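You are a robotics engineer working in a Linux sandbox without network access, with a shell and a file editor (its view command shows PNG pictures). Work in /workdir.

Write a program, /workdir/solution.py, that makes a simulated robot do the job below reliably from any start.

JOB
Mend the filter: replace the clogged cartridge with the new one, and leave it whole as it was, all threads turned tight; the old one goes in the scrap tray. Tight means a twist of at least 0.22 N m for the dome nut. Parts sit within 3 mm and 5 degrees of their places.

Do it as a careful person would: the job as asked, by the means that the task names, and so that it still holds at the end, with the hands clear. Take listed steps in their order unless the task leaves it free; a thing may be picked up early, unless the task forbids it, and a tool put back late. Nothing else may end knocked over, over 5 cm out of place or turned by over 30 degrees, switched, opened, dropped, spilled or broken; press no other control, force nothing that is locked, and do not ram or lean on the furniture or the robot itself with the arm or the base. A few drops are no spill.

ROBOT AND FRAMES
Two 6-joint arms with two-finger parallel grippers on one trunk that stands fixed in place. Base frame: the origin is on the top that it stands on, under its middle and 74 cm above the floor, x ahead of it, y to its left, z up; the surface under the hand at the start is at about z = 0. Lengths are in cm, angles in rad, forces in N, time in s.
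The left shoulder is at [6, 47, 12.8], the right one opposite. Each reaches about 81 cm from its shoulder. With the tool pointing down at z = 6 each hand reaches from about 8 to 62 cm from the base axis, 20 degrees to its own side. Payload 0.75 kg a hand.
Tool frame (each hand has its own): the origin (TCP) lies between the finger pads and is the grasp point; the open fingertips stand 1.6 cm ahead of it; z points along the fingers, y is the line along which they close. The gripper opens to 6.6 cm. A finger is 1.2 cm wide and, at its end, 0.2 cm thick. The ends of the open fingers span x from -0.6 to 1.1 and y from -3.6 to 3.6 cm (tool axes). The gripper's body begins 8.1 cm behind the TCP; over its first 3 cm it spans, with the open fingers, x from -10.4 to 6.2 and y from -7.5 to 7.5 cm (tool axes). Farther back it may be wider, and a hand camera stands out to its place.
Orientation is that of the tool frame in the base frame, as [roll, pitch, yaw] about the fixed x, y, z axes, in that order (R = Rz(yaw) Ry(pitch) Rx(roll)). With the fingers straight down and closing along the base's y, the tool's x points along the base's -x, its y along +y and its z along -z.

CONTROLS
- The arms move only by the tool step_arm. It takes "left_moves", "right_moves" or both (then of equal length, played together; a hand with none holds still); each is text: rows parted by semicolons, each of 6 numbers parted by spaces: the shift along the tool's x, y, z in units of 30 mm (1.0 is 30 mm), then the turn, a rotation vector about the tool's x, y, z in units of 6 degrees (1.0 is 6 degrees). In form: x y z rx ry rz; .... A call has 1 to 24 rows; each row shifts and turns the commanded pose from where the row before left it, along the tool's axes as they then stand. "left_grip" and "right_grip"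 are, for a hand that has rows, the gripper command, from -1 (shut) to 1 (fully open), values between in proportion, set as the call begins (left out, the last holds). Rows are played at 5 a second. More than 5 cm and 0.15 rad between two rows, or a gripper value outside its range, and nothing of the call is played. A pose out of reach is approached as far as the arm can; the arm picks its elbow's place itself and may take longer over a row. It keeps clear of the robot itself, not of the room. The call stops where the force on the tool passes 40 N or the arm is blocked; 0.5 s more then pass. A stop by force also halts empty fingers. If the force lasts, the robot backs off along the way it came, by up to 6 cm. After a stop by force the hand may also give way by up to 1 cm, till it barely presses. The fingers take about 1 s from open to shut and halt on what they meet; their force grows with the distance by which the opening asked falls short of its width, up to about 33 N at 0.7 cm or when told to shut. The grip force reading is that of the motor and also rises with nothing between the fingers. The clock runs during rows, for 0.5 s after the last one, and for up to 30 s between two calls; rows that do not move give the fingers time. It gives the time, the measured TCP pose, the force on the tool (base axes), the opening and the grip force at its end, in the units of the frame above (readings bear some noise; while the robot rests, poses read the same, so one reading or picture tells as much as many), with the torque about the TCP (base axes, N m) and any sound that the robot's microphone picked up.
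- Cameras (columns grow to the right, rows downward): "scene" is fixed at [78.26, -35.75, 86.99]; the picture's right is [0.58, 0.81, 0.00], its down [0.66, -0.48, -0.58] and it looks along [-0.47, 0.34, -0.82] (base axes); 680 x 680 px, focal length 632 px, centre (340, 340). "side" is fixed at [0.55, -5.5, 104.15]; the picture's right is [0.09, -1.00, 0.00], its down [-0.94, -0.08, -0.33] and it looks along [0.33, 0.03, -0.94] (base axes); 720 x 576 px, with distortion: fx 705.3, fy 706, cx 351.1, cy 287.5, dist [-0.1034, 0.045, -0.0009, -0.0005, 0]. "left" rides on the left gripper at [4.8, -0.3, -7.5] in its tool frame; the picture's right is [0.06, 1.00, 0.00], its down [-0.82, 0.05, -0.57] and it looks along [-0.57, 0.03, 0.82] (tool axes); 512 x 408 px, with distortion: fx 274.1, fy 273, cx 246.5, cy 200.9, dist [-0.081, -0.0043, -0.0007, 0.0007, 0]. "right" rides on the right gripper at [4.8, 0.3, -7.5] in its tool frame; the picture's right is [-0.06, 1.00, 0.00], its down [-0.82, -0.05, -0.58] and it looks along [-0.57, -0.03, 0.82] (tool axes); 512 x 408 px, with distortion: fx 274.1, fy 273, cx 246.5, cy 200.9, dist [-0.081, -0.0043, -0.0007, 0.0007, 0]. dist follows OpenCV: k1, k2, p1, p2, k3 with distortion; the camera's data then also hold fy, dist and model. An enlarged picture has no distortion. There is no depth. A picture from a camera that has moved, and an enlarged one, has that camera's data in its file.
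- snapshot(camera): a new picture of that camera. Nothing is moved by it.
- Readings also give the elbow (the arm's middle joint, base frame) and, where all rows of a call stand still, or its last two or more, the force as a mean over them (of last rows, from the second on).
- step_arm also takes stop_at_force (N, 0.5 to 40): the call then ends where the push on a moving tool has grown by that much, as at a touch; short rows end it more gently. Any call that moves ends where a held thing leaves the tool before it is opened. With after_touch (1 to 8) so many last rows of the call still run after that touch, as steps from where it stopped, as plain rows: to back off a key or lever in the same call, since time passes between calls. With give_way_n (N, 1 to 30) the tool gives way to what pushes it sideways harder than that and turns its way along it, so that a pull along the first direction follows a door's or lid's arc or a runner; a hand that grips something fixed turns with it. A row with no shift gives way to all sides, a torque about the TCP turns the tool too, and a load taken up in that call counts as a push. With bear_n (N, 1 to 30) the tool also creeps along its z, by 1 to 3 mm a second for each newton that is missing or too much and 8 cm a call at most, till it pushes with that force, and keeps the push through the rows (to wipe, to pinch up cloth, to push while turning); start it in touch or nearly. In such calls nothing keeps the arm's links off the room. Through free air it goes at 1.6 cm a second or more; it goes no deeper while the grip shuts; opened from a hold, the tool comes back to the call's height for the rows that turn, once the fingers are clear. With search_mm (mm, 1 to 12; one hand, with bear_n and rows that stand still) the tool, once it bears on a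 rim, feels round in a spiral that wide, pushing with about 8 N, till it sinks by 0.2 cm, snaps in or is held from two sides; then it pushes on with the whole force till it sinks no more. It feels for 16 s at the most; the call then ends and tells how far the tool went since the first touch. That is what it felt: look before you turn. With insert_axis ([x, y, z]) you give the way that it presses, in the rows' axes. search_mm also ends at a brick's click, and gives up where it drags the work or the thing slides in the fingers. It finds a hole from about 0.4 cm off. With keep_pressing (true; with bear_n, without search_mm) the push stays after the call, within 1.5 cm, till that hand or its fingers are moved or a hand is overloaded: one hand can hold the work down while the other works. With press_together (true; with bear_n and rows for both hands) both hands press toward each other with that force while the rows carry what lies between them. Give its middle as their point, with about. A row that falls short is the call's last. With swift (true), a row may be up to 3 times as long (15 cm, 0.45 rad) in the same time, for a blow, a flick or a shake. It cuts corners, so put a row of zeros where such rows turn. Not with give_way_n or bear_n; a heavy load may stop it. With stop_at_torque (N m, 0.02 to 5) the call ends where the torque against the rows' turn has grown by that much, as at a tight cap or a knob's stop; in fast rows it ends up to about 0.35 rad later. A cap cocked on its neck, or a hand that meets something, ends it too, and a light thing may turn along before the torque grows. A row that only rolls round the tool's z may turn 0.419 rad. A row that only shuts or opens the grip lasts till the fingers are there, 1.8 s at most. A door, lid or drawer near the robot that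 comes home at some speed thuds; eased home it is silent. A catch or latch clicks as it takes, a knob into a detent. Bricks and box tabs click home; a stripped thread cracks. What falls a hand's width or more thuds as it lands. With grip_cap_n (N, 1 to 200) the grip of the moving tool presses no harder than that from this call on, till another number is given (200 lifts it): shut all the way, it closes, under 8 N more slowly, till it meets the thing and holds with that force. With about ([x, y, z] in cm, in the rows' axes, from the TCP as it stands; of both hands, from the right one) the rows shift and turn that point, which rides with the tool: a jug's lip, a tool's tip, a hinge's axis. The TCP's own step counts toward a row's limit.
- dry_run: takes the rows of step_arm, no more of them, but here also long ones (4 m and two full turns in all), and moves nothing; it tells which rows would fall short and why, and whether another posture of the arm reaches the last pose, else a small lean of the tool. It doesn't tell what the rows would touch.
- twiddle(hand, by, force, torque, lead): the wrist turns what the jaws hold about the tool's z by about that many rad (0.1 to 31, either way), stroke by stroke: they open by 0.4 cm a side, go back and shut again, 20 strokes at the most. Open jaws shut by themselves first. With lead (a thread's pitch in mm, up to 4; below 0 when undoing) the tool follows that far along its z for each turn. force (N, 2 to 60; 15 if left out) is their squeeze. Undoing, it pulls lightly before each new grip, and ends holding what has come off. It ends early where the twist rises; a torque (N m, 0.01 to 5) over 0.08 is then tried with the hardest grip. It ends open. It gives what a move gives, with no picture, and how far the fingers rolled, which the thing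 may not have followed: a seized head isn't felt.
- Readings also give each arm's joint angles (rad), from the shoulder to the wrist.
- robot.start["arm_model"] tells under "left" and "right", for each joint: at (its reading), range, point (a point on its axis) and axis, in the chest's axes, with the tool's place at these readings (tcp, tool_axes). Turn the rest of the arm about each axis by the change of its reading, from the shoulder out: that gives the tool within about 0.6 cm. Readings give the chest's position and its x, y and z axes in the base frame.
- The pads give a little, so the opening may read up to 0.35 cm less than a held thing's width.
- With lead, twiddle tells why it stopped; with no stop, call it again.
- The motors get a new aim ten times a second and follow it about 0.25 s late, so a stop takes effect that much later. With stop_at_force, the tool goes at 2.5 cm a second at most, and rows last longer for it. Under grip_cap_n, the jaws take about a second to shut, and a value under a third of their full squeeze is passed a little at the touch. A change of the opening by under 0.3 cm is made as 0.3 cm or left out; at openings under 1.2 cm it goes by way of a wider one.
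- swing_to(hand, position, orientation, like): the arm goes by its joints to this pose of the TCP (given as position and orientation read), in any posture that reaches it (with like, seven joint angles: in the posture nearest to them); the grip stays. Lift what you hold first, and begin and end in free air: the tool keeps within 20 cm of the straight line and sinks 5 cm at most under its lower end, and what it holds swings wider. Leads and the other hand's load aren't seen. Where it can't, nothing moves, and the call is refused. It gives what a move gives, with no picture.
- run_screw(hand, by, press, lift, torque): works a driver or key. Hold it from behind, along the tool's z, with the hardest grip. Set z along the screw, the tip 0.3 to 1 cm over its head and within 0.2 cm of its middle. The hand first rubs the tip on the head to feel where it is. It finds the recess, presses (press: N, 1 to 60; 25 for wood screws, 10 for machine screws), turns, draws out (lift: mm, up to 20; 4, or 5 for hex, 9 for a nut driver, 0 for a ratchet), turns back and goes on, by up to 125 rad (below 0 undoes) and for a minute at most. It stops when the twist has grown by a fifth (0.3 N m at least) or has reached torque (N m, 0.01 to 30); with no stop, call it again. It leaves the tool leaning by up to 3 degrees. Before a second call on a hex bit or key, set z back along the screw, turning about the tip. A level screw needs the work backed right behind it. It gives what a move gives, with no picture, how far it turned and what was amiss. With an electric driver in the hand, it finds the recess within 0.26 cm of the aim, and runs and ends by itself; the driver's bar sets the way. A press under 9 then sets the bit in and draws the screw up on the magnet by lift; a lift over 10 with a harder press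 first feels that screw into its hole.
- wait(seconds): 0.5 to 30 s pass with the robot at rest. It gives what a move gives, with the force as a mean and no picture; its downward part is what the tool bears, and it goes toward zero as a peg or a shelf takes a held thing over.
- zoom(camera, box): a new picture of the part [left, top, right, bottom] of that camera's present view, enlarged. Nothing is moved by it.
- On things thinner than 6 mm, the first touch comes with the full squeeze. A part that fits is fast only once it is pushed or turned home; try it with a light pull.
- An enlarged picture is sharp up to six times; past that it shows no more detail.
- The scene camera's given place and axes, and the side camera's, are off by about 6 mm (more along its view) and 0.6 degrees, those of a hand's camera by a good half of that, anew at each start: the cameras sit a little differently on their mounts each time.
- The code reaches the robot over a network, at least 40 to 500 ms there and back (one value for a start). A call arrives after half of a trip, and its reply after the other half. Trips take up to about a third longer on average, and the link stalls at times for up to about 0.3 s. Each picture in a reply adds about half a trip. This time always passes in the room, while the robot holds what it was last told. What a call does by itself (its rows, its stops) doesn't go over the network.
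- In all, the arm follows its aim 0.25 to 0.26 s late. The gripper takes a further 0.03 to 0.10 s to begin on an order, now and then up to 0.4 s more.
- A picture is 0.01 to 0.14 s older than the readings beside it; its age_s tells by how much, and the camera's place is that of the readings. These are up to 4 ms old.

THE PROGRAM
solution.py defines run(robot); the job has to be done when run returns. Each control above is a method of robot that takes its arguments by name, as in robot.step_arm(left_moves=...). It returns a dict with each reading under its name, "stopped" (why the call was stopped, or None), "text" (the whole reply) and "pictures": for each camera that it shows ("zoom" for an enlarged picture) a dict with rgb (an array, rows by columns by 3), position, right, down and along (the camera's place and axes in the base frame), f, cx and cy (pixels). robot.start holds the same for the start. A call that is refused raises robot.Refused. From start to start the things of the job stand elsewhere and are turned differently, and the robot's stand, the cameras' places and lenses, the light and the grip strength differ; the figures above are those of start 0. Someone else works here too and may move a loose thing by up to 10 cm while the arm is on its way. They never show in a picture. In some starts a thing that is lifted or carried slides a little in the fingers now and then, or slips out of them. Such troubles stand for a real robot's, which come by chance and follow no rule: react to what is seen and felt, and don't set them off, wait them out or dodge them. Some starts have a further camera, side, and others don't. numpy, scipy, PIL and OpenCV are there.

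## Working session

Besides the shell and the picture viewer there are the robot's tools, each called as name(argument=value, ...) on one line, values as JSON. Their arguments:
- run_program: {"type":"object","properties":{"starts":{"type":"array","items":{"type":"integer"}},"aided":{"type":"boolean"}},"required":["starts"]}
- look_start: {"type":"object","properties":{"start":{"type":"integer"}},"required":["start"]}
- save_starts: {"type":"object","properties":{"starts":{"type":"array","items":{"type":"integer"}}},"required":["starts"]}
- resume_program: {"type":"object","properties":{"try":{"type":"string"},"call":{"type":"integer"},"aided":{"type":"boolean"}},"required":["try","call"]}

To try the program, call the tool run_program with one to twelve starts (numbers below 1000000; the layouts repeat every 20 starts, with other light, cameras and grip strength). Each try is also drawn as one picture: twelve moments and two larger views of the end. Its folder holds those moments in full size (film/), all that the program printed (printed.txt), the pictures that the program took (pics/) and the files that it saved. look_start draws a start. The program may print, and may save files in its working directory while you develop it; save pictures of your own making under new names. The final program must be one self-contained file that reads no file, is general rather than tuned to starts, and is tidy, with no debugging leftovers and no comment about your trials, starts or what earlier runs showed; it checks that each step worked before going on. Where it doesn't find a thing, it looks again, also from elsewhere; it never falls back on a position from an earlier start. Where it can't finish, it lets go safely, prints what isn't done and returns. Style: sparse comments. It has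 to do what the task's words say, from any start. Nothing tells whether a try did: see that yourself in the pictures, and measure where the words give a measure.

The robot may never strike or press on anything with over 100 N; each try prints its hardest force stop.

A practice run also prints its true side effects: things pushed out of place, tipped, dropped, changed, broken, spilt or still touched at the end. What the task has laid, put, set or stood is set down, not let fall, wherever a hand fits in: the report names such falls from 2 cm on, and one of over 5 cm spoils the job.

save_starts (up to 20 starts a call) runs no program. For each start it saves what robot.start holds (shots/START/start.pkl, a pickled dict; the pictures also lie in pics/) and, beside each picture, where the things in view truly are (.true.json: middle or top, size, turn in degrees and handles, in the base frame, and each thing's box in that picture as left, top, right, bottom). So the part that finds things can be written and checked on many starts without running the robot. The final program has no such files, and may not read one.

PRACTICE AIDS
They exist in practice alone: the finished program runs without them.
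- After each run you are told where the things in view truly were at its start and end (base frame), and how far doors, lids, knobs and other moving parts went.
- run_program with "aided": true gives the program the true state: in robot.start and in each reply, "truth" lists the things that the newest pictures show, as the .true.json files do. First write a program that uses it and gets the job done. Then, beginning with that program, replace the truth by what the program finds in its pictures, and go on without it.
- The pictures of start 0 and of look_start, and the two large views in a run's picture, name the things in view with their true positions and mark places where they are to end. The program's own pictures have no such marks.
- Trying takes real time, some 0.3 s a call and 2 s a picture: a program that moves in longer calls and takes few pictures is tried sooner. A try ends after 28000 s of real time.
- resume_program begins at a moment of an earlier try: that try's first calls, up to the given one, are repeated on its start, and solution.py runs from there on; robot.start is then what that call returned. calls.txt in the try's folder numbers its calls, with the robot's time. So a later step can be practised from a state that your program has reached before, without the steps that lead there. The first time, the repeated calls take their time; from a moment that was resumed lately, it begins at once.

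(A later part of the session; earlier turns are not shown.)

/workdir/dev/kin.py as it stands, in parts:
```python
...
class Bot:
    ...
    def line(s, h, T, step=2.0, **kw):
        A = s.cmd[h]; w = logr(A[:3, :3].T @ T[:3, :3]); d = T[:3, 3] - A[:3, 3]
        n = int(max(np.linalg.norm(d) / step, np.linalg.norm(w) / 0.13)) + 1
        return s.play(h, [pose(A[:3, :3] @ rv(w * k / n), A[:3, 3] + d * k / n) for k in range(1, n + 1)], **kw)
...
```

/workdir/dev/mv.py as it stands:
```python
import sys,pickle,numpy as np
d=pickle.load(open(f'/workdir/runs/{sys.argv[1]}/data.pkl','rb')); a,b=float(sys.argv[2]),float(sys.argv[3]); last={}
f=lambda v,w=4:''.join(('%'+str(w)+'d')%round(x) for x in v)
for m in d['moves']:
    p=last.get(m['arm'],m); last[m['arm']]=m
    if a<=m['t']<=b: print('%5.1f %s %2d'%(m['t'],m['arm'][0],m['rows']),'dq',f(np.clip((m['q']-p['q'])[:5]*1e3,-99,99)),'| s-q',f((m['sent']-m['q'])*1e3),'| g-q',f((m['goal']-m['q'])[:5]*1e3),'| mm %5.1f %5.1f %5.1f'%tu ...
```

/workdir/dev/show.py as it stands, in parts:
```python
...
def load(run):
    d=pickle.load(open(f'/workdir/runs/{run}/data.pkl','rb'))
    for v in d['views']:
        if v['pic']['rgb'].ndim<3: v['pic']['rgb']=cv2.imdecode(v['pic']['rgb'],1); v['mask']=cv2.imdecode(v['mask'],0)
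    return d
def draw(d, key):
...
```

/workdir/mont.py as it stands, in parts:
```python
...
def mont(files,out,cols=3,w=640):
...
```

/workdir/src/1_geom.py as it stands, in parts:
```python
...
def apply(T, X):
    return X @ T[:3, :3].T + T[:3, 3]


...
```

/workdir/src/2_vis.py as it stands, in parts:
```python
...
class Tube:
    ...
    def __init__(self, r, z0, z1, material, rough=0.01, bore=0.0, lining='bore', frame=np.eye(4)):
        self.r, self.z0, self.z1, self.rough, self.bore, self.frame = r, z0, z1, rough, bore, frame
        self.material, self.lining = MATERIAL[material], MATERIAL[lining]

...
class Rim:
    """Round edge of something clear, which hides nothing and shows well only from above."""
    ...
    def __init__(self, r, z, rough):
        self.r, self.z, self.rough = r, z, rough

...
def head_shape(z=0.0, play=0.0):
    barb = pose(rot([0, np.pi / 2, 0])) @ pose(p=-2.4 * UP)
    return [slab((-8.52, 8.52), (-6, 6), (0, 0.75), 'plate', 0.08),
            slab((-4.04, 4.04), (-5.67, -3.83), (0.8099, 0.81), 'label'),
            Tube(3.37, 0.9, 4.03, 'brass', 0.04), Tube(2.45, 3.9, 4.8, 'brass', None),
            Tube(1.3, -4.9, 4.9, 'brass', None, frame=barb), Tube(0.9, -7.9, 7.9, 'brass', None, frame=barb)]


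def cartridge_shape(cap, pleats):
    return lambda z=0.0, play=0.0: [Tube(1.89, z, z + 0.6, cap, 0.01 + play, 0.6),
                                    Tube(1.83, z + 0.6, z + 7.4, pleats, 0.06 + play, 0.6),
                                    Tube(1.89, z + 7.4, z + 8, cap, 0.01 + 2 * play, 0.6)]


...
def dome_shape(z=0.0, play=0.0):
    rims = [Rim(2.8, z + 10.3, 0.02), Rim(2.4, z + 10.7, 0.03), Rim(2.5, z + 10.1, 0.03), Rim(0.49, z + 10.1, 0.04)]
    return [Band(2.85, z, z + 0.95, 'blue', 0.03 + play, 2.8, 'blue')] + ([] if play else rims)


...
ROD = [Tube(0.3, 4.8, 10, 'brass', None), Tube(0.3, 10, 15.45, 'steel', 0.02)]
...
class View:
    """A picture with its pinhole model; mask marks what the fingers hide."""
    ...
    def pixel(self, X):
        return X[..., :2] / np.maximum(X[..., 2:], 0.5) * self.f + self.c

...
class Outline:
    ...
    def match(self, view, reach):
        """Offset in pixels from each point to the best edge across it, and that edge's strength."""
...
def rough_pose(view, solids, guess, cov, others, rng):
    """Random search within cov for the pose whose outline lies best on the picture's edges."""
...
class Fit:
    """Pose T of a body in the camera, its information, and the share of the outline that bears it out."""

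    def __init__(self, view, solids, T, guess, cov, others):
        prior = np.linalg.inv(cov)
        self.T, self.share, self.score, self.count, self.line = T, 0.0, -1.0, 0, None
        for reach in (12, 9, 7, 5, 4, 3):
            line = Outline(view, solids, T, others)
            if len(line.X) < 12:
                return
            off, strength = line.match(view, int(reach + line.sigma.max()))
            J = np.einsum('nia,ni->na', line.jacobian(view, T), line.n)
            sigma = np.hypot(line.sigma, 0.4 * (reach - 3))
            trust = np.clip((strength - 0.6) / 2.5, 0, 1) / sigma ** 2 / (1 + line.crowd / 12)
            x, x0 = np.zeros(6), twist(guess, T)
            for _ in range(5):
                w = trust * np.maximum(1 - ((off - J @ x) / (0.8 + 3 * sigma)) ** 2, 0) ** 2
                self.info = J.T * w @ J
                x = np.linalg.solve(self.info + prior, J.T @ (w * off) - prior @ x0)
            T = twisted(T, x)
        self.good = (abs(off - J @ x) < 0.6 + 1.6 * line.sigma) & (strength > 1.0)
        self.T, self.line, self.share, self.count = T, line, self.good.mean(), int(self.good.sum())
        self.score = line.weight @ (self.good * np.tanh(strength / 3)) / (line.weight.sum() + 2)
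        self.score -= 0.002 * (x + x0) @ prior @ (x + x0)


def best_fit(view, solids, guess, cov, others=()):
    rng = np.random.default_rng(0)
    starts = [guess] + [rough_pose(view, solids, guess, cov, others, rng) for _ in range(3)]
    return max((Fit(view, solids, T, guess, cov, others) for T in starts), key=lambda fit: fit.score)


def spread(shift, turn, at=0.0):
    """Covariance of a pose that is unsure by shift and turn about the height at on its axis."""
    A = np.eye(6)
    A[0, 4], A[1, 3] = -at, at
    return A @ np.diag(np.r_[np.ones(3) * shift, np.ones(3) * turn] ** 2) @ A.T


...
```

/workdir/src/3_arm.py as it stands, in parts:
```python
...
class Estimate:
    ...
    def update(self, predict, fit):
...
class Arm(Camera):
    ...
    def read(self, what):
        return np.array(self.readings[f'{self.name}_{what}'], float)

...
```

View /workdir/my/d52.png

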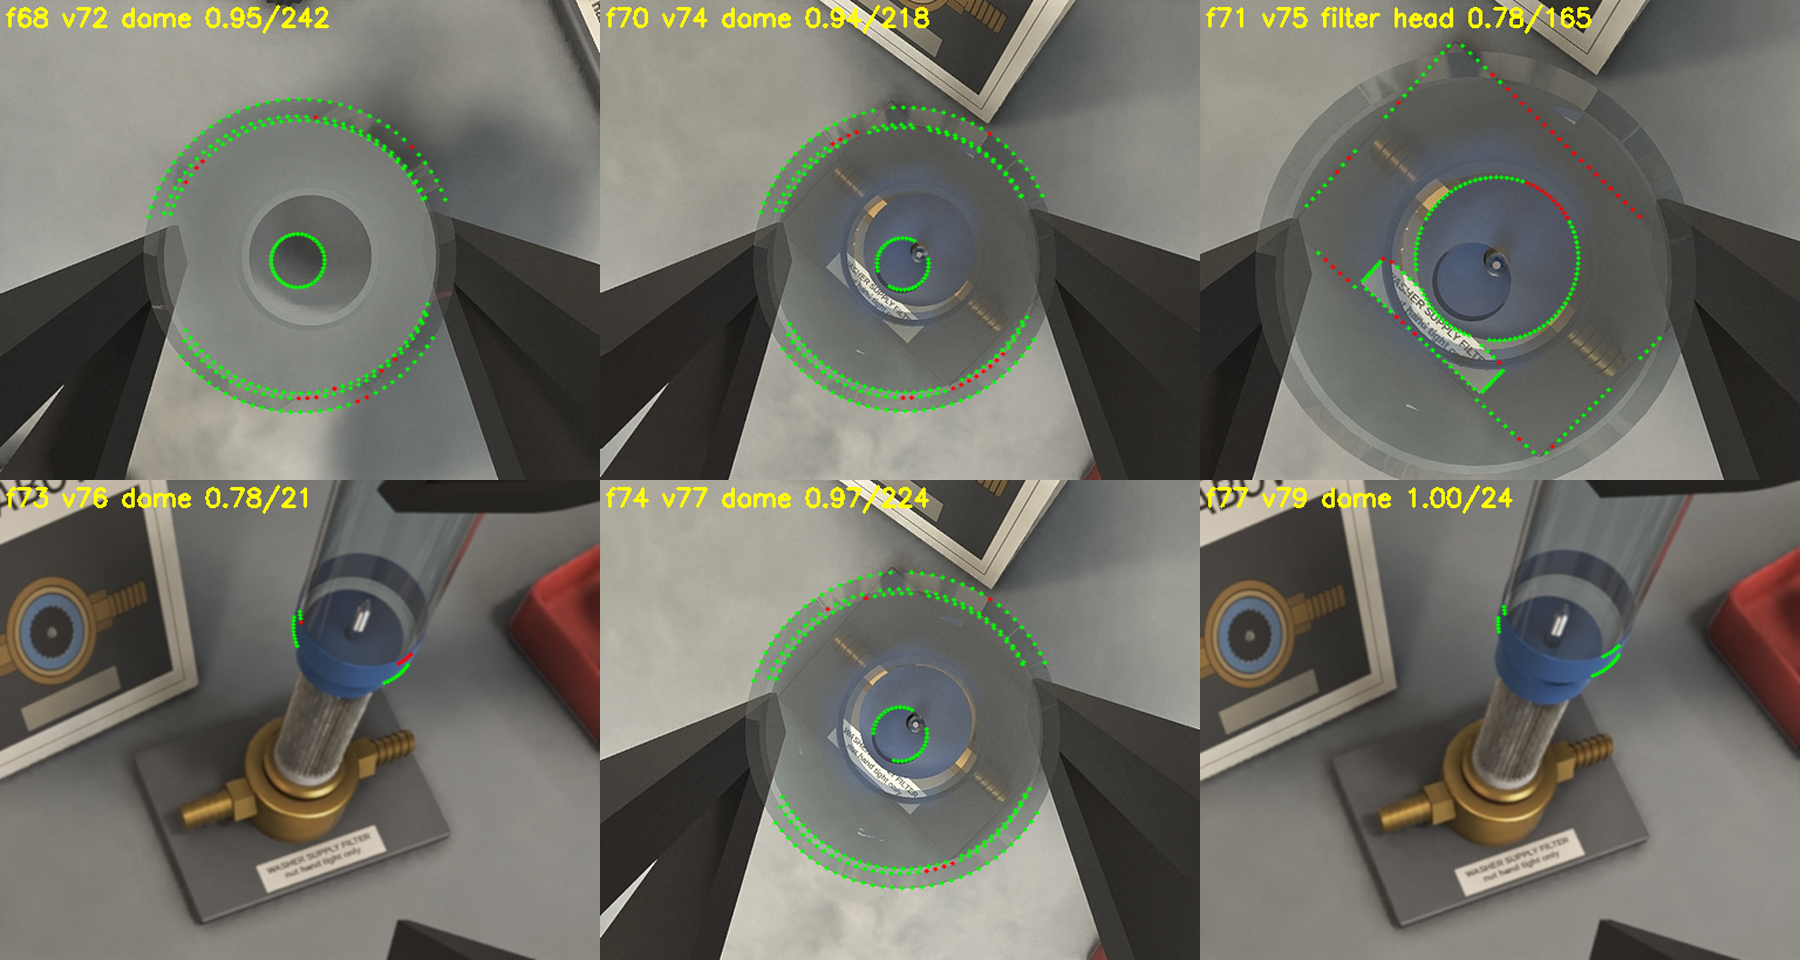

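```bash
cd /workdir && cat dev/o9.py; cat > dev/o10.py <<'EOF'
import sys; sys.path.insert(0,'/workdir/dev')
from show import *
exec(open('/workdir/src/1_geom.py').read()+open('/workdir/src/2_vis.py').read())
np.set_printoptions(precision=2,suppress=True,linewidth=200)
ims=[]
for run in sys.argv[1:]:
    d=load(run); n=0
    for i,f in enumerate(d['fits']):
        v=d['views'][f['view']]
        if f['name']!='dome' or f['state']['dome'][0]!=v['cam']: continue
        n+=1
        if n>4: break
        view=View(v['pic']); view.mask=v['mask']
        st=f['state']; others=[]
        for name,shape in (('filter head',lambda:head_shape()+ROD),('pressure disc',disc_shape),('new cartridge',cartridge_shape('white','paper')),('clogged cartridge',cartridge_shape('tan','dirt')),('scrap tray',tray_shape)):
            if name in st: others.append((shape(),st[name][1]))
        solids=dome_shape()+[Rim(2.5,0,0.02),Rim(2.8,0,0.02)]
        g=best_fit(view,solids,f['guess'],f['cov'],others)
        own=g.line.owner
        off,stren=g.line.match(view,4)
        c=view.pixel(apply(g.T,np.zeros(3))); rad=np.sign(((g.line.u-c)*g.line.n).sum(1))*off
        print(run,i,'old %.2f new %.2f'%(f['share'],g.share),'foot shift',g.T[:3,3]-f['T'][:3,3],'foot rims',[(int((own==k).sum()),round(g.good[own==k].mean(),2),round(np.median(rad[own==k]),1),round(float(np.median(stren[own==k])),1)) for k in (5,6)])
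        f.update(u=view.pixel(apply(g.T,g.line.X)),good=g.good,share=g.share,count=g.count)
        im=draw(d,'f%d'%i); h,w=im.shape[:2]; cc=c.astype(int); ims.append(im[max(cc[1]-130,0):cc[1]+130,cc[0]-130:cc[0]+130])
mont(ims,'/workdir/my/foot.png',8,240)
EOF
python3 dev/o10.py 020_start20 020_start30 021_start41 021_start43 021_start45 021_start47 021_start52 021_start54 2>&1 | sed 's/np.float64//g'
```

```text
import sys; sys.path[:0]=['/workdir','/workdir/dev']
from show import *
exec(open('/workdir/src/1_geom.py').read()); exec(open('/workdir/src/2_vis.py').read())
np.set_printoptions(precision=2,suppress=True,linewidth=200)
SH={'filter head':lambda:head_shape()+ROD,'scrap tray':tray_shape,'clogged cartridge':cartridge_shape('tan','dirt'),'new cartridge':cartridge_shape('white','paper'),'pressure disc':disc_shape,'dome':dome_shape,'dome nut':nut_shape}
for run in ('020_start30','020_start20','017_start16'):
    d=load(run)
    for i,f in enumerate(d['fits']):
        if f['name']!='dome': continue
        v=d['views'][f['view']]; view=View(v['pic']); view.mask=v['mask']
        g=best_fit(view,dome_shape(),f['guess'],f['cov'],[(SH[n](),T) for n,(b,T) in f['state'].items() if n!='dome'])
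        tl=lambda T: np.degrees((v['eye']@T)[:2,2])
        print(run,i,'share %.2f -> %.2f'%(f['share'],g.share),'tilt',tl(f['T']),'->',tl(g.T),'%.1f'%norm(tl(g.T)),'true',v['truth']['filter dome']['tilt'],'sd',np.degrees(np.sqrt(np.diag(np.linalg.inv(g.info+np.linalg.inv(f['cov'])))[3:5])))
020_start20 22 old 0.93 new 0.76 foot shift [-0.09  0.23  0.07] foot rims [(90, (0.57), (0.6), 7.4), (80, (0.61), (-0.9), 6.3)]
020_start20 23 old 0.84 new 0.91 foot shift [0.21 0.13 0.06] foot rims [(97, (0.79), (0.0), 3.4), (97, (1.0), (-0.1), 10.9)]
020_start20 64 old 0.81 new 0.91 foot shift [ 0.05 -0.04  0.04] foot rims [(97, (0.75), (-0.1), 2.4), (97, (1.0), (-0.1), 8.9)]
020_start20 66 old 0.97 new 0.84 foot shift [-0.2   0.21  0.08] foot rims [(69, (0.61), (0.6), 8.0), (73, (0.66), (-0.9), 6.3)]
020_start30 22 old 0.86 new 0.90 foot shift [ 0.08 -0.23  0.03] foot rims [(90, (0.76), (-0.1), 4.1), (83, (0.84), (-0.1), 5.4)]
020_start30 23 old 0.84 new 0.94 foot shift [-0.05  0.22  0.12] foot rims [(97, (0.89), (-0.0), 3.4), (97, (1.0), (-0.1), 5.8)]
020_start30 66 old 0.86 new 0.95 foot shift [-0.04 -0.03  0.05] foot rims [(97, (0.94), (-0.1), 5.8), (97, (1.0), (-0.1), 5.2)]
020_start30 68 old 0.87 new 0.84 foot shift [0.01 0.07 0.07] foot rims [(55, (0.58), (0.1), 7.3), (72, (0.54), (-1.1), 3.5)]
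021_start41 22 old 0.89 new 0.93 foot shift [-0.09 -0.16 -0.01] foot rims [(89, (0.93), (-0.0), 7.1), (88, (0.92), (-0.2), 6.2)]
021_start41 23 old 0.97 new 0.96 foot shift [-0.06  0.07  0.01] foot rims [(97, (0.95), (-0.1), 6.9), (97, (1.0), (-0.1), 8.3)]
021_start41 73 old 0.98 new 0.96 foot shift [ 0.01 -0.    0.  ] foot rims [(97, (0.92), (-0.2), 7.8), (97, (1.0), (-0.0), 7.0)]
021_start41 75 old 0.97 new 0.87 foot shift [-0.29  0.01  0.01] foot rims [(67, (0.72), (-0.1), 6.0), (84, (0.65), (-0.3), 6.2)]
021_start43 22 old 0.95 new 0.83 foot shift [-0.58  0.08  0.03] foot rims [(77, (0.52), (-0.1), 12.0), (76, (0.64), (-0.5), 4.0)]
021_start43 23 old 0.98 new 0.95 foot shift [0.01 0.1  0.02] foot rims [(97, (0.93), (-0.0), 5.8), (97, (1.0), (-0.1), 7.5)]
021_start43 68 old 0.96 new 0.95 foot shift [-0.04  0.07  0.01] foot rims [(97, (0.87), (-0.1), 8.2), (97, (1.0), (-0.1), 6.1)]
021_start43 70 old 0.95 new 0.93 foot shift [-0.37 -0.1   0.01] foot rims [(64, (0.98), (-0.1), 10.0), (93, (0.89), (-0.0), 5.7)]
021_start45 25 old 0.95 new 0.91 foot shift [-0.12  0.06  0.02] foot rims [(88, (0.86), (-0.0), 5.5), (89, (0.82), (-0.2), 6.0)]
021_start45 26 old 0.89 new 0.89 foot shift [ 0.02 -0.16 -0.01] foot rims [(97, (0.77), (-0.1), 2.0), (97, (1.0), (-0.1), 6.4)]
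021_start45 71 old 0.86 new 0.90 foot shift [-0.    0.08  0.01] foot rims [(97, (0.93), (-0.1), 4.6), (97, (1.0), (-0.1), 6.1)]
021_start45 73 old 0.95 new 0.86 foot shift [-0.16  0.03  0.  ] foot rims [(67, (0.57), (0.5), 9.0), (82, (0.72), (-0.0), 6.2)]
021_start47 22 old 0.95 new 0.86 foot shift [ 0.26 -0.34 -0.02] foot rims [(87, (0.94), (-0.0), 6.5), (88, (0.82), (-0.2), 4.2)]
021_start47 23 old 0.86 new 0.88 foot shift [ 0.05 -0.15 -0.  ] foot rims [(97, (0.84), (-0.1), 2.1), (97, (1.0), (-0.1), 8.0)]
021_start47 68 old 0.85 new 0.88 foot shift [-0.03 -0.    0.  ] foot rims [(97, (0.77), (-0.0), 2.2), (97, (1.0), (-0.1), 7.4)]
021_start47 70 old 0.94 new 0.84 foot shift [0.22 0.05 0.02] foot rims [(59, (0.64), (-0.5), 10.1), (81, (0.65), (-0.3), 5.9)]
021_start52 22 old 0.95 new 0.95 foot shift [-0.36 -0.13  0.02] foot rims [(88, (0.94), (-0.1), 6.1), (90, (0.99), (-0.2), 8.9)]
021_start52 23 old 0.97 new 0.97 foot shift [-0.12  0.12  0.02] foot rims [(97, (0.97), (-0.0), 12.4), (97, (1.0), (-0.1), 7.6)]
021_start52 68 old 0.95 new 0.95 foot shift [-0.16  0.1   0.02] foot rims [(97, (0.92), (-0.1), 19.1), (97, (1.0), (-0.1), 5.1)]
021_start52 70 old 0.94 new 0.97 foot shift [-0.28 -0.05  0.01] foot rims [(54, (0.98), (0.0), 13.7), (95, (0.99), (-0.1), 6.2)]
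021_start54 28 old 0.92 new 0.88 foot shift [-0.3  -0.24 -0.01] foot rims [(88, (0.84), (0.0), 6.4), (92, (0.83), (-0.2), 5.3)]
021_start54 29 old 0.96 new 0.95 foot shift [-0.14 -0.05  0.01] foot rims [(97, (0.97), (-0.0), 4.9), (97, (1.0), (-0.1), 10.0)]
021_start54 74 old 0.97 new 0.94 foot shift [-0.13  0.06  0.02] foot rims [(97, (0.8), (-0.1), 5.6), (97, (1.0), (-0.1), 8.3)]
021_start54 76 old 0.94 new 0.91 foot shift [-0.23 -0.21  0.  ] foot rims [(87, (0.97), (0.0), 9.2), (93, (0.82), (-0.1), 5.4)]
```

View /workdir/my/foot.png

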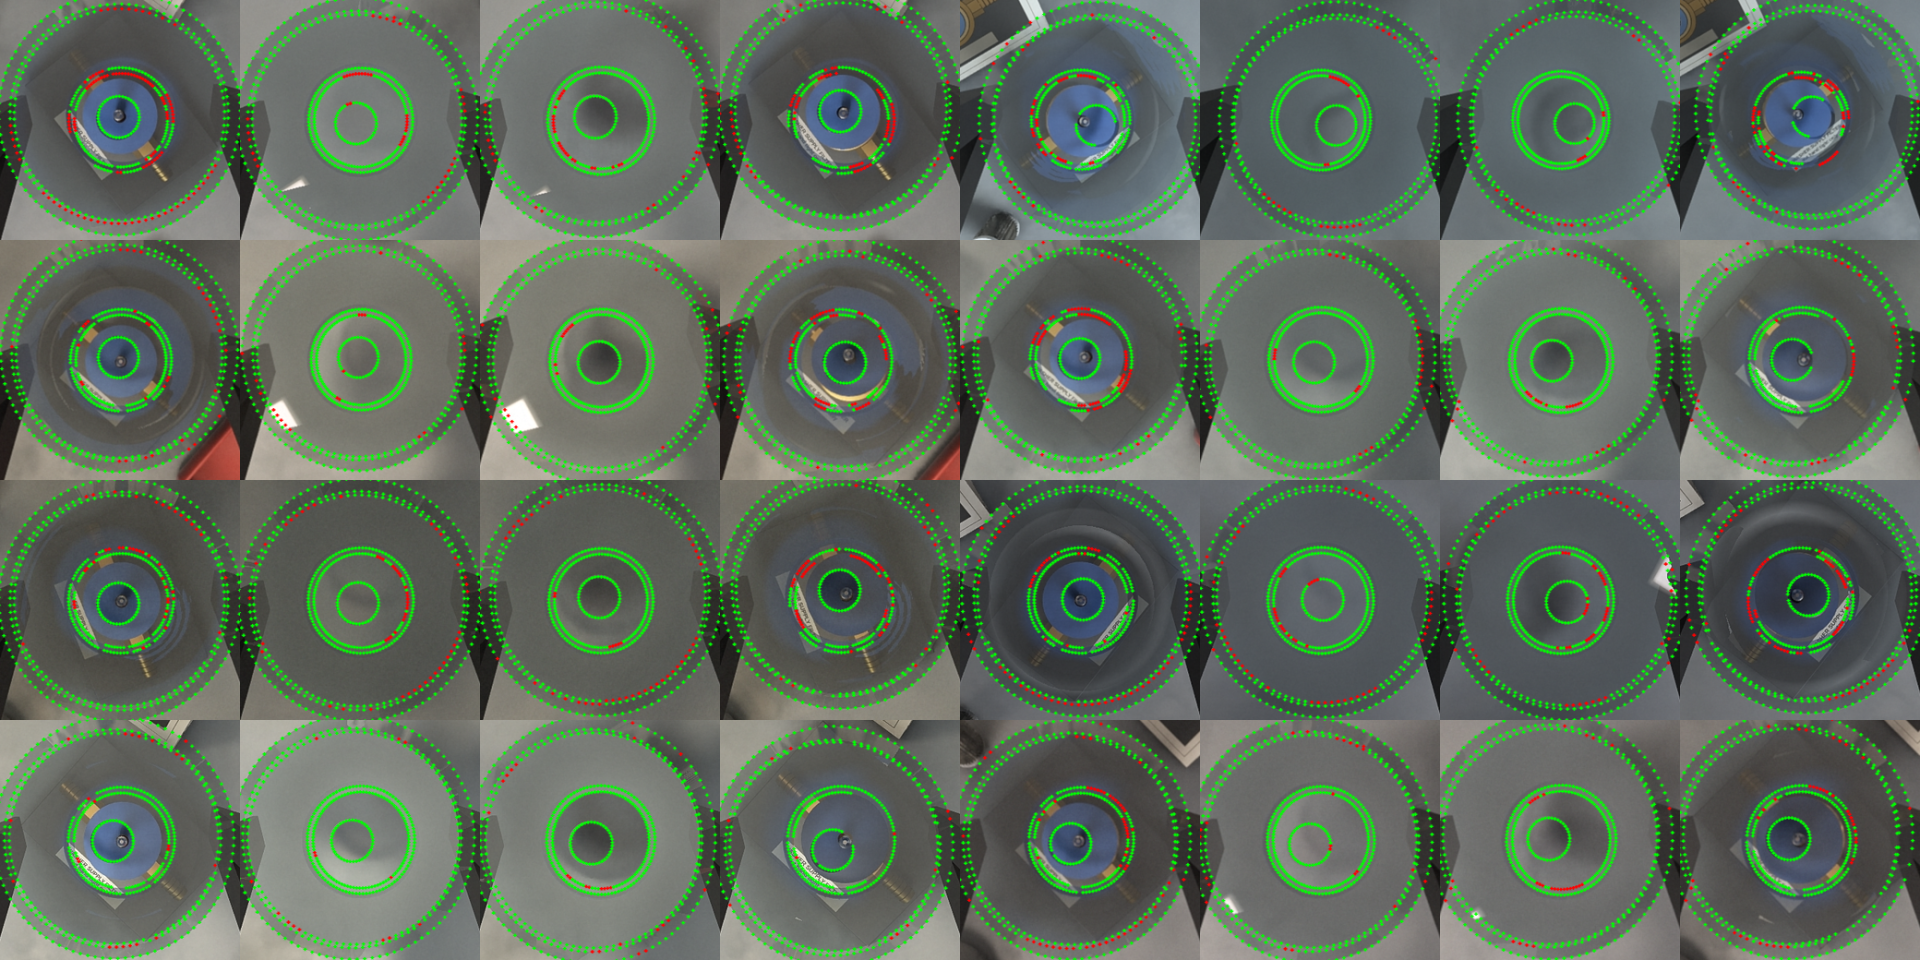

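```bash
cd /workdir && cp -r src old/src_b && python3 - <<'EOF'
s=open('src/2_vis.py').read()
s=s.replace('''    def __init__(self, view, solids, T, guess, cov, others):
        prior''','''    def __init__(self, view, solids, T, guess, cov, others, reaches=(12, 9, 7, 5, 4, 3)):
        prior''').replace("for reach in (12, 9, 7, 5, 4, 3):","for reach in reaches:")
s=s.replace('''def spread(shift''','''def with_foot(view, top, guess, cov, others):
    """Refit the dome with its foot as seen through its top, trying all tilts since like edges lie close by."""
    solids, rng = dome_shape() + [Rim(2.5, 0, 0.02), Rim(2.8, 0, 0.02)], np.random.default_rng(0)
    starts = [guess] + [rough_pose(view, solids, top.T, spread(0.002, [lean, lean, 0.001], 10.3), others, rng)
                        for lean in (0.015, 0.02, 0.03)]
    return max((Fit(view, solids, T, guess, cov, others, (4, 3, 3)) for T in starts), key=lambda fit: fit.score)


def spread(shift''')
open('src/2_vis.py','w').write(s)
s=open('dev/o10.py').read()
s=s.replace("g=best_fit(view,solids,f['guess'],f['cov'],others)","g=with_foot(view,best_fit(view,dome_shape(),f['guess'],f['cov'],others),f['guess'],f['cov'],others)")
s=s.replace("if n>4: break","if n>7: break\n        if n in (2,3): continue")
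s=s.replace("round(np.median(rad[own==k]),1),round(float(np.median(stren[own==k])),1))","0)").replace("round(g.good[own==k].mean(),2)","round(g.good[own==k].sum()/max(1,(own==k).sum()),2)")
open('dev/o10.py','w').write(s)
EOF
python3 dev/o10.py 020_start20 020_start30 021_start41 021_start43 021_start45 021_start47 021_start52 021_start54 2>&1 | sed 's/np.float64//g'
```

```text
020_start20 22 old 0.93 new 0.90 foot shift [ 0.03 -0.04  0.03] foot rims [(87, (0.91), 0), (88, (0.91), 0)]
020_start20 66 old 0.97 new 0.92 foot shift [ 0.   -0.02  0.05] foot rims [(90, (0.97), 0), (83, (0.96), 0)]
020_start20 68 old 0.94 new 0.93 foot shift [0.06 0.12 0.07] foot rims [(0, (0.0), 0), (0, (0.0), 0)]
020_start30 22 old 0.86 new 0.90 foot shift [ 0.08 -0.23  0.03] foot rims [(90, (0.76), 0), (83, (0.84), 0)]
020_start30 68 old 0.87 new 0.91 foot shift [-0.12 -0.26  0.02] foot rims [(83, (0.82), 0), (76, (0.84), 0)]
020_start30 70 old 0.90 new 0.87 foot shift [-0.01  0.06  0.06] foot rims [(76, (0.71), 0), (61, (0.66), 0)]
020_start30 72 old 0.87 new 0.90 foot shift [ 0.04 -0.23  0.09] foot rims [(51, (0.8), 0), (82, (0.72), 0)]
020_start30 74 old 0.87 new 0.90 foot shift [-0.16  0.2   0.03] foot rims [(55, (0.73), 0), (87, (0.79), 0)]
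021_start41 22 old 0.89 new 0.93 foot shift [-0.09 -0.16 -0.02] foot rims [(89, (0.93), 0), (88, (0.92), 0)]
021_start41 75 old 0.97 new 0.91 foot shift [0.02 0.04 0.  ] foot rims [(76, (0.75), 0), (91, (0.88), 0)]
021_start41 79 old 0.94 new 0.94 foot shift [-0.02 -0.01  0.  ] foot rims [(0, (0.0), 0), (0, (0.0), 0)]
021_start41 83 old 0.97 new 0.96 foot shift [ 0.  0. -0.] foot rims [(0, (0.0), 0), (0, (0.0), 0)]
021_start41 87 old 0.94 new 0.95 foot shift [ 0.01 -0.05  0.  ] foot rims [(0, (0.0), 0), (0, (0.0), 0)]
021_start43 22 old 0.95 new 0.95 foot shift [-0.32 -0.09  0.  ] foot rims [(91, (0.95), 0), (84, (0.92), 0)]
021_start43 70 old 0.95 new 0.93 foot shift [-0.37 -0.1   0.01] foot rims [(64, (0.98), 0), (93, (0.89), 0)]
021_start43 74 old 0.90 new 0.92 foot shift [-0.01  0.01 -0.  ] foot rims [(0, (0.0), 0), (0, (0.0), 0)]
021_start45 25 old 0.95 new 0.91 foot shift [-0.12  0.06  0.02] foot rims [(88, (0.85), 0), (89, (0.81), 0)]
021_start45 73 old 0.95 new 0.89 foot shift [-0.14 -0.27 -0.02] foot rims [(61, (0.92), 0), (95, (0.72), 0)]
021_start45 77 old 0.98 new 0.90 foot shift [-0.06 -0.29 -0.  ] foot rims [(65, (0.78), 0), (91, (0.71), 0)]
021_start45 81 old 0.96 new 0.93 foot shift [-0.11 -0.2   0.01] foot rims [(58, (0.84), 0), (86, (0.83), 0)]
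021_start45 85 old 0.92 new 0.95 foot shift [-0.02  0.02  0.01] foot rims [(0, (0.0), 0), (0, (0.0), 0)]
021_start47 22 old 0.95 new 0.88 foot shift [ 0.26 -0.34 -0.02] foot rims [(87, (0.94), 0), (89, (0.83), 0)]
021_start47 70 old 0.94 new 0.90 foot shift [ 0.28 -0.26 -0.01] foot rims [(56, (0.96), 0), (91, (0.78), 0)]
021_start47 74 old 0.87 new 0.87 foot shift [ 0.06 -0.    0.01] foot rims [(0, (0.0), 0), (0, (0.0), 0)]
021_start47 78 old 0.86 new 0.88 foot shift [-0.02  0.01  0.  ] foot rims [(0, (0.0), 0), (0, (0.0), 0)]
021_start52 22 old 0.95 new 0.96 foot shift [-0.36 -0.13  0.01] foot rims [(88, (0.94), 0), (90, (0.99), 0)]
021_start52 70 old 0.94 new 0.97 foot shift [-0.28 -0.05  0.01] foot rims [(54, (0.98), 0), (95, (0.99), 0)]
021_start52 74 old 0.97 new 0.93 foot shift [-0.34 -0.1   0.01] foot rims [(56, (0.93), 0), (80, (0.85), 0)]
021_start52 78 old 0.96 new 0.91 foot shift [-0.35 -0.1   0.01] foot rims [(54, (0.74), 0), (77, (0.77), 0)]
021_start52 82 old 0.97 new 0.93 foot shift [-0.29  0.04  0.03] foot rims [(62, (0.81), 0), (73, (0.88), 0)]
021_start54 28 old 0.92 new 0.88 foot shift [-0.3  -0.24 -0.01] foot rims [(88, (0.84), 0), (92, (0.83), 0)]
021_start54 76 old 0.94 new 0.90 foot shift [-0.23 -0.21  0.  ] foot rims [(87, (0.97), 0), (93, (0.8), 0)]
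021_start54 80 old 0.95 new 0.88 foot shift [-0.27 -0.08  0.02] foot rims [(59, (0.93), 0), (79, (0.67), 0)]
021_start54 84 old 0.93 new 0.89 foot shift [-0.11 -0.12  0.02] foot rims [(61, (0.74), 0), (69, (0.8), 0)]
021_start54 88 old 0.93 new 0.92 foot shift [ 0.03  0.02 -0.  ] foot rims [(0, (0.0), 0), (0, (0.0), 0)]
```

```bash
cd /workdir && awk '/STEP fit dome t/{f=1} /STEP fit dome nut/{f=0} f' runs/021_start47/printed.txt | cut -c1-170 | tail -14; python3 dev/mv.py 021_start47 505 570 | head -40
```

```text
  t526 v79 f76 right filter head ok 0.75/276 jump [ 0.02 -0.01 -0.01] at [38.24  6.17  7.91] tilt 0.4 true [37.9, 5.9, 8.0] 0 -67.0 
  t526 v79 f77 right dome ok 0.94/65 jump [-0.    0.    0.03] at [38.21  6.18 12.6 ] tilt 0.2 true [37.8, 5.9, 12.6] 1 -67.0 [-4.14 -0.21  8.49]
  settle left [37.75  6.51 15.89] calls 2 err [-0.01  0.04  0.08] deg [ 0.1 -0.1 -0.3] F [-3.  4. -2.]
  t538 v80 f78 left dome ok 0.86/215 jump [ 0. -0.  0.] at [38.16  6.29 11.17] tilt 0.9 true [37.7, 6.0, 11.3] 2 -67.0 [-4.14 -0.21  8.49]
  t538 v81 f79 left filter head ok 0.90/181 jump [0.01 0.05 0.02] at [38.24  6.18  7.91] tilt 0.4 true [37.9, 5.9, 8.0] 0 -67.0 
  t538 v82 f80 right filter head ok 0.77/259 jump [ 0.01 -0.    0.  ] at [38.24  6.18  7.91] tilt 0.4 true [37.9, 5.9, 8.0] 0 -67.0 
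  t538 v82 f81 right dome ok 0.90/65 jump [ 0.    0.   -0.01] at [38.12  6.29 11.17] tilt 1.5 true [37.7, 6.0, 11.3] 2 -67.0 [-4.22 -0.21  8.44]
  settle left [37.7   6.57 15.88] calls 3 err [ 0.02 -0.03  0.02] deg [0.  0.1 0.1] F [ 6. -8. -1.]
   lower dome (6.5, 4.8, 3.6) fits 8 [ 0.09 -0.02  4.04] [ 2.1 -1.3 -2.2]
  t552 v83 f82 left filter head ok 0.88/198 jump [ 0.02 -0.01 -0.01] at [38.25  6.18  7.91] tilt 0.4 true [37.9, 5.9, 8.0] 0 -67.0 
  t552 v84 f83 left dome ok 0.87/260 jump [ 0.    0.01 -0.03] at [38.24  6.18  9.28] tilt 0.4 true [37.9, 5.9, 9.4] 0 -66.0 [-0.    0.01  3.97]
  t552 v85 f84 right filter head ok 0.76/330 jump [ 0.  0. -0.] at [38.25  6.18  7.91] tilt 0.4 true [37.9, 5.9, 8.0] 0 -67.0 
  t552 v85 f85 right dome ok 1.00/38 jump [ 0.   -0.    0.05] at [38.24  6.25  9.32] tilt 1.0 true [37.9, 5.9, 9.4] 0 -66.0 [-0.14  0.06  4.02]
DONE fit dome local [-0.14  0.06  4.02] true rel [0.  0.  1.4]
506.4 l  6 dq   96  99 -99 -44  51 | s-q    3 -26  -3   0  -4   4 | g-q    3  -6   1   0  -4 | mm  -0.8  -0.8  -3.6 | F    0   0  -1 Mz  0.02 op 5.43
508.4 l  7 dq    0   0  99   4 -99 | s-q    3 -36   3   4  -2  -3 | g-q    3 -16   8   4  -2 | mm  -0.2  -3.5  -5.3 | F    5  -8   3 Mz  0.05 op 5.43
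513.2 r 13 dq   99  99 -99  75 -99 | s-q    0 -16 -15   0  -1  -3 | g-q    0   4 -10   0  -1 | mm  -0.7  -1.5  -2.9 | F    0   2   0 Mz -0.05 op 6.60
515.5 l  3 dq    2 -14  36   0 -40 | s-q    3 -36   4   1  -2  -1 | g-q    3 -16   9   1  -2 | mm  -0.4  -3.9  -5.7 | F    4  -8   4 Mz  0.01 op 5.43
516.7 l  3 dq    3 -12   5   0   2 | s-q    3 -32   1   1  -2   2 | g-q    0  -4   4   1  -4 | mm  -0.0  -0.9  -1.5 | F    6 -10   3 Mz  0.04 op 5.43
518.0 l  3 dq    0   0   0   0   0 | s-q    4 -35   3   2  -4   3 | g-q    0  -4   4   1  -4 | mm  -0.0  -0.8  -1.4 | F    6 -10   4 Mz  0.05 op 5.43
519.3 l  3 dq    0  -5   4   0  -2 | s-q    4 -33   1   2  -3   4 | g-q    0   1   0   1  -2 | mm  -0.4   0.4   0.4 | F    1  -1  -2 Mz -0.03 op 5.43
522.3 l 12 dq    2   0  68   5 -63 | s-q    2 -31   1   5  -7   1 | g-q   -1   3   0   4  -6 | mm  -1.0   0.9   1.1 | F   -1   3  -3 Mz -0.04 op 5.43
525.8 l 14 dq    0  28  99  31 -99 | s-q    3 -29   3   5  -3  -1 | g-q   -1   3   3   4  -2 | mm  -0.4  -0.5   2.7 | F    4  -6   2 Mz  0.06 op 5.43
529.7 l  3 dq    0   7   7  -7 -12 | s-q    2 -28   5  10  -5  -4 | g-q    0   0   6   9  -4 | mm  -0.8  -1.0   1.8 | F    4  -7   3 Mz  0.04 op 5.43
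530.9 l  3 dq    0   0   6  11   0 | s-q    2 -27   2   4  -8   4 | g-q    0   0   0  -2  -4 | mm  -0.1   0.4   0.8 | F   -3   4  -2 Mz -0.07 op 5.43
534.6 l 15 dq   -2  14  48  26 -85 | s-q    4 -13  14   0  -8   2 | g-q    2  14  13  -6  -4 | mm   1.5  -2.2  11.8 | F    2  -4  11 Mz  0.13 op 5.43
537.5 l 10 dq    4  -2 -47 -28  82 | s-q    0 -37  -1   4  -3  -2 | g-q   -2 -11  -2  -1   0 | mm   0.1   0.2  -6.5 | F    0   0  -4 Mz -0.04 op 5.43
541.3 l  3 dq   -2  -7  11   5 -19 | s-q    1 -37   1   7   0   2 | g-q   -1 -12   2   2   3 | mm   1.0  -1.2  -4.9 | F    7 -10   1 Mz  0.07 op 5.43
542.6 l  3 dq   -2  -7   0   6   6 | s-q    2 -37   2   2  -2   3 | g-q    1  -5   2  -4  -3 | mm   0.3  -0.1  -2.1 | F    6 -10   1 Mz  0.11 op 5.43
543.9 l  3 dq    0  -4   1   0  -3 | s-q    2 -36   2   0  -1   3 | g-q    1  -1   1  -4   0 | mm   0.3  -0.4   0.2 | F    6  -8  -1 Mz  0.02 op 5.43
547.5 l 15 dq    4  23  55  21 -82 | s-q   -1 -30   7   2  -4  -2 | g-q   -2   5   5  -1  -2 | mm   1.1  -0.3   4.3 | F    2  -1  -2 Mz -0.04 op 5.43
548.6 l  1 dq   -4   0   0   0   5 | s-q    3 -30   7   2  -9   0 | g-q    2   5   5  -1  -7 | mm  -0.0  -0.4   3.8 | F    1   0  -1 Mz -0.07 op 6.60
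551.5 l 11 dq    0 -38 -99 -34  99 | s-q    1 -36   2   1  -4   0 | g-q    0  -3   1  -2  -3 | mm   0.4   0.6  -1.5 | F    2  -3  -3 Mz -0.09 op 6.60
552.4 l  1 dq    0   0   0   0   2 | s-q    1 -36   2   1  -6  -1 | g-q    0  -3   1  -2  -5 | mm   0.3   0.5  -1.4 | F    0  -1  -3 Mz -0.03 op 6.60
558.5 r 13 dq  -99 -99  99 -75  99 | s-q    0  -2  -5   0   2   2 | g-q    0  18   0   0   2 | mm  -2.9  -2.5   4.3 | F    0   2   5 Mz -0.17 op 6.60
560.0 l  4 dq    0 -11 -64 -21  73 | s-q    1 -33  -3   8  -2  -5 | g-q    0  -4  -2   5  -1 | mm  -0.9  -0.2  -3.6 | F   -1   1  -4 Mz -0.01 op 6.60
```

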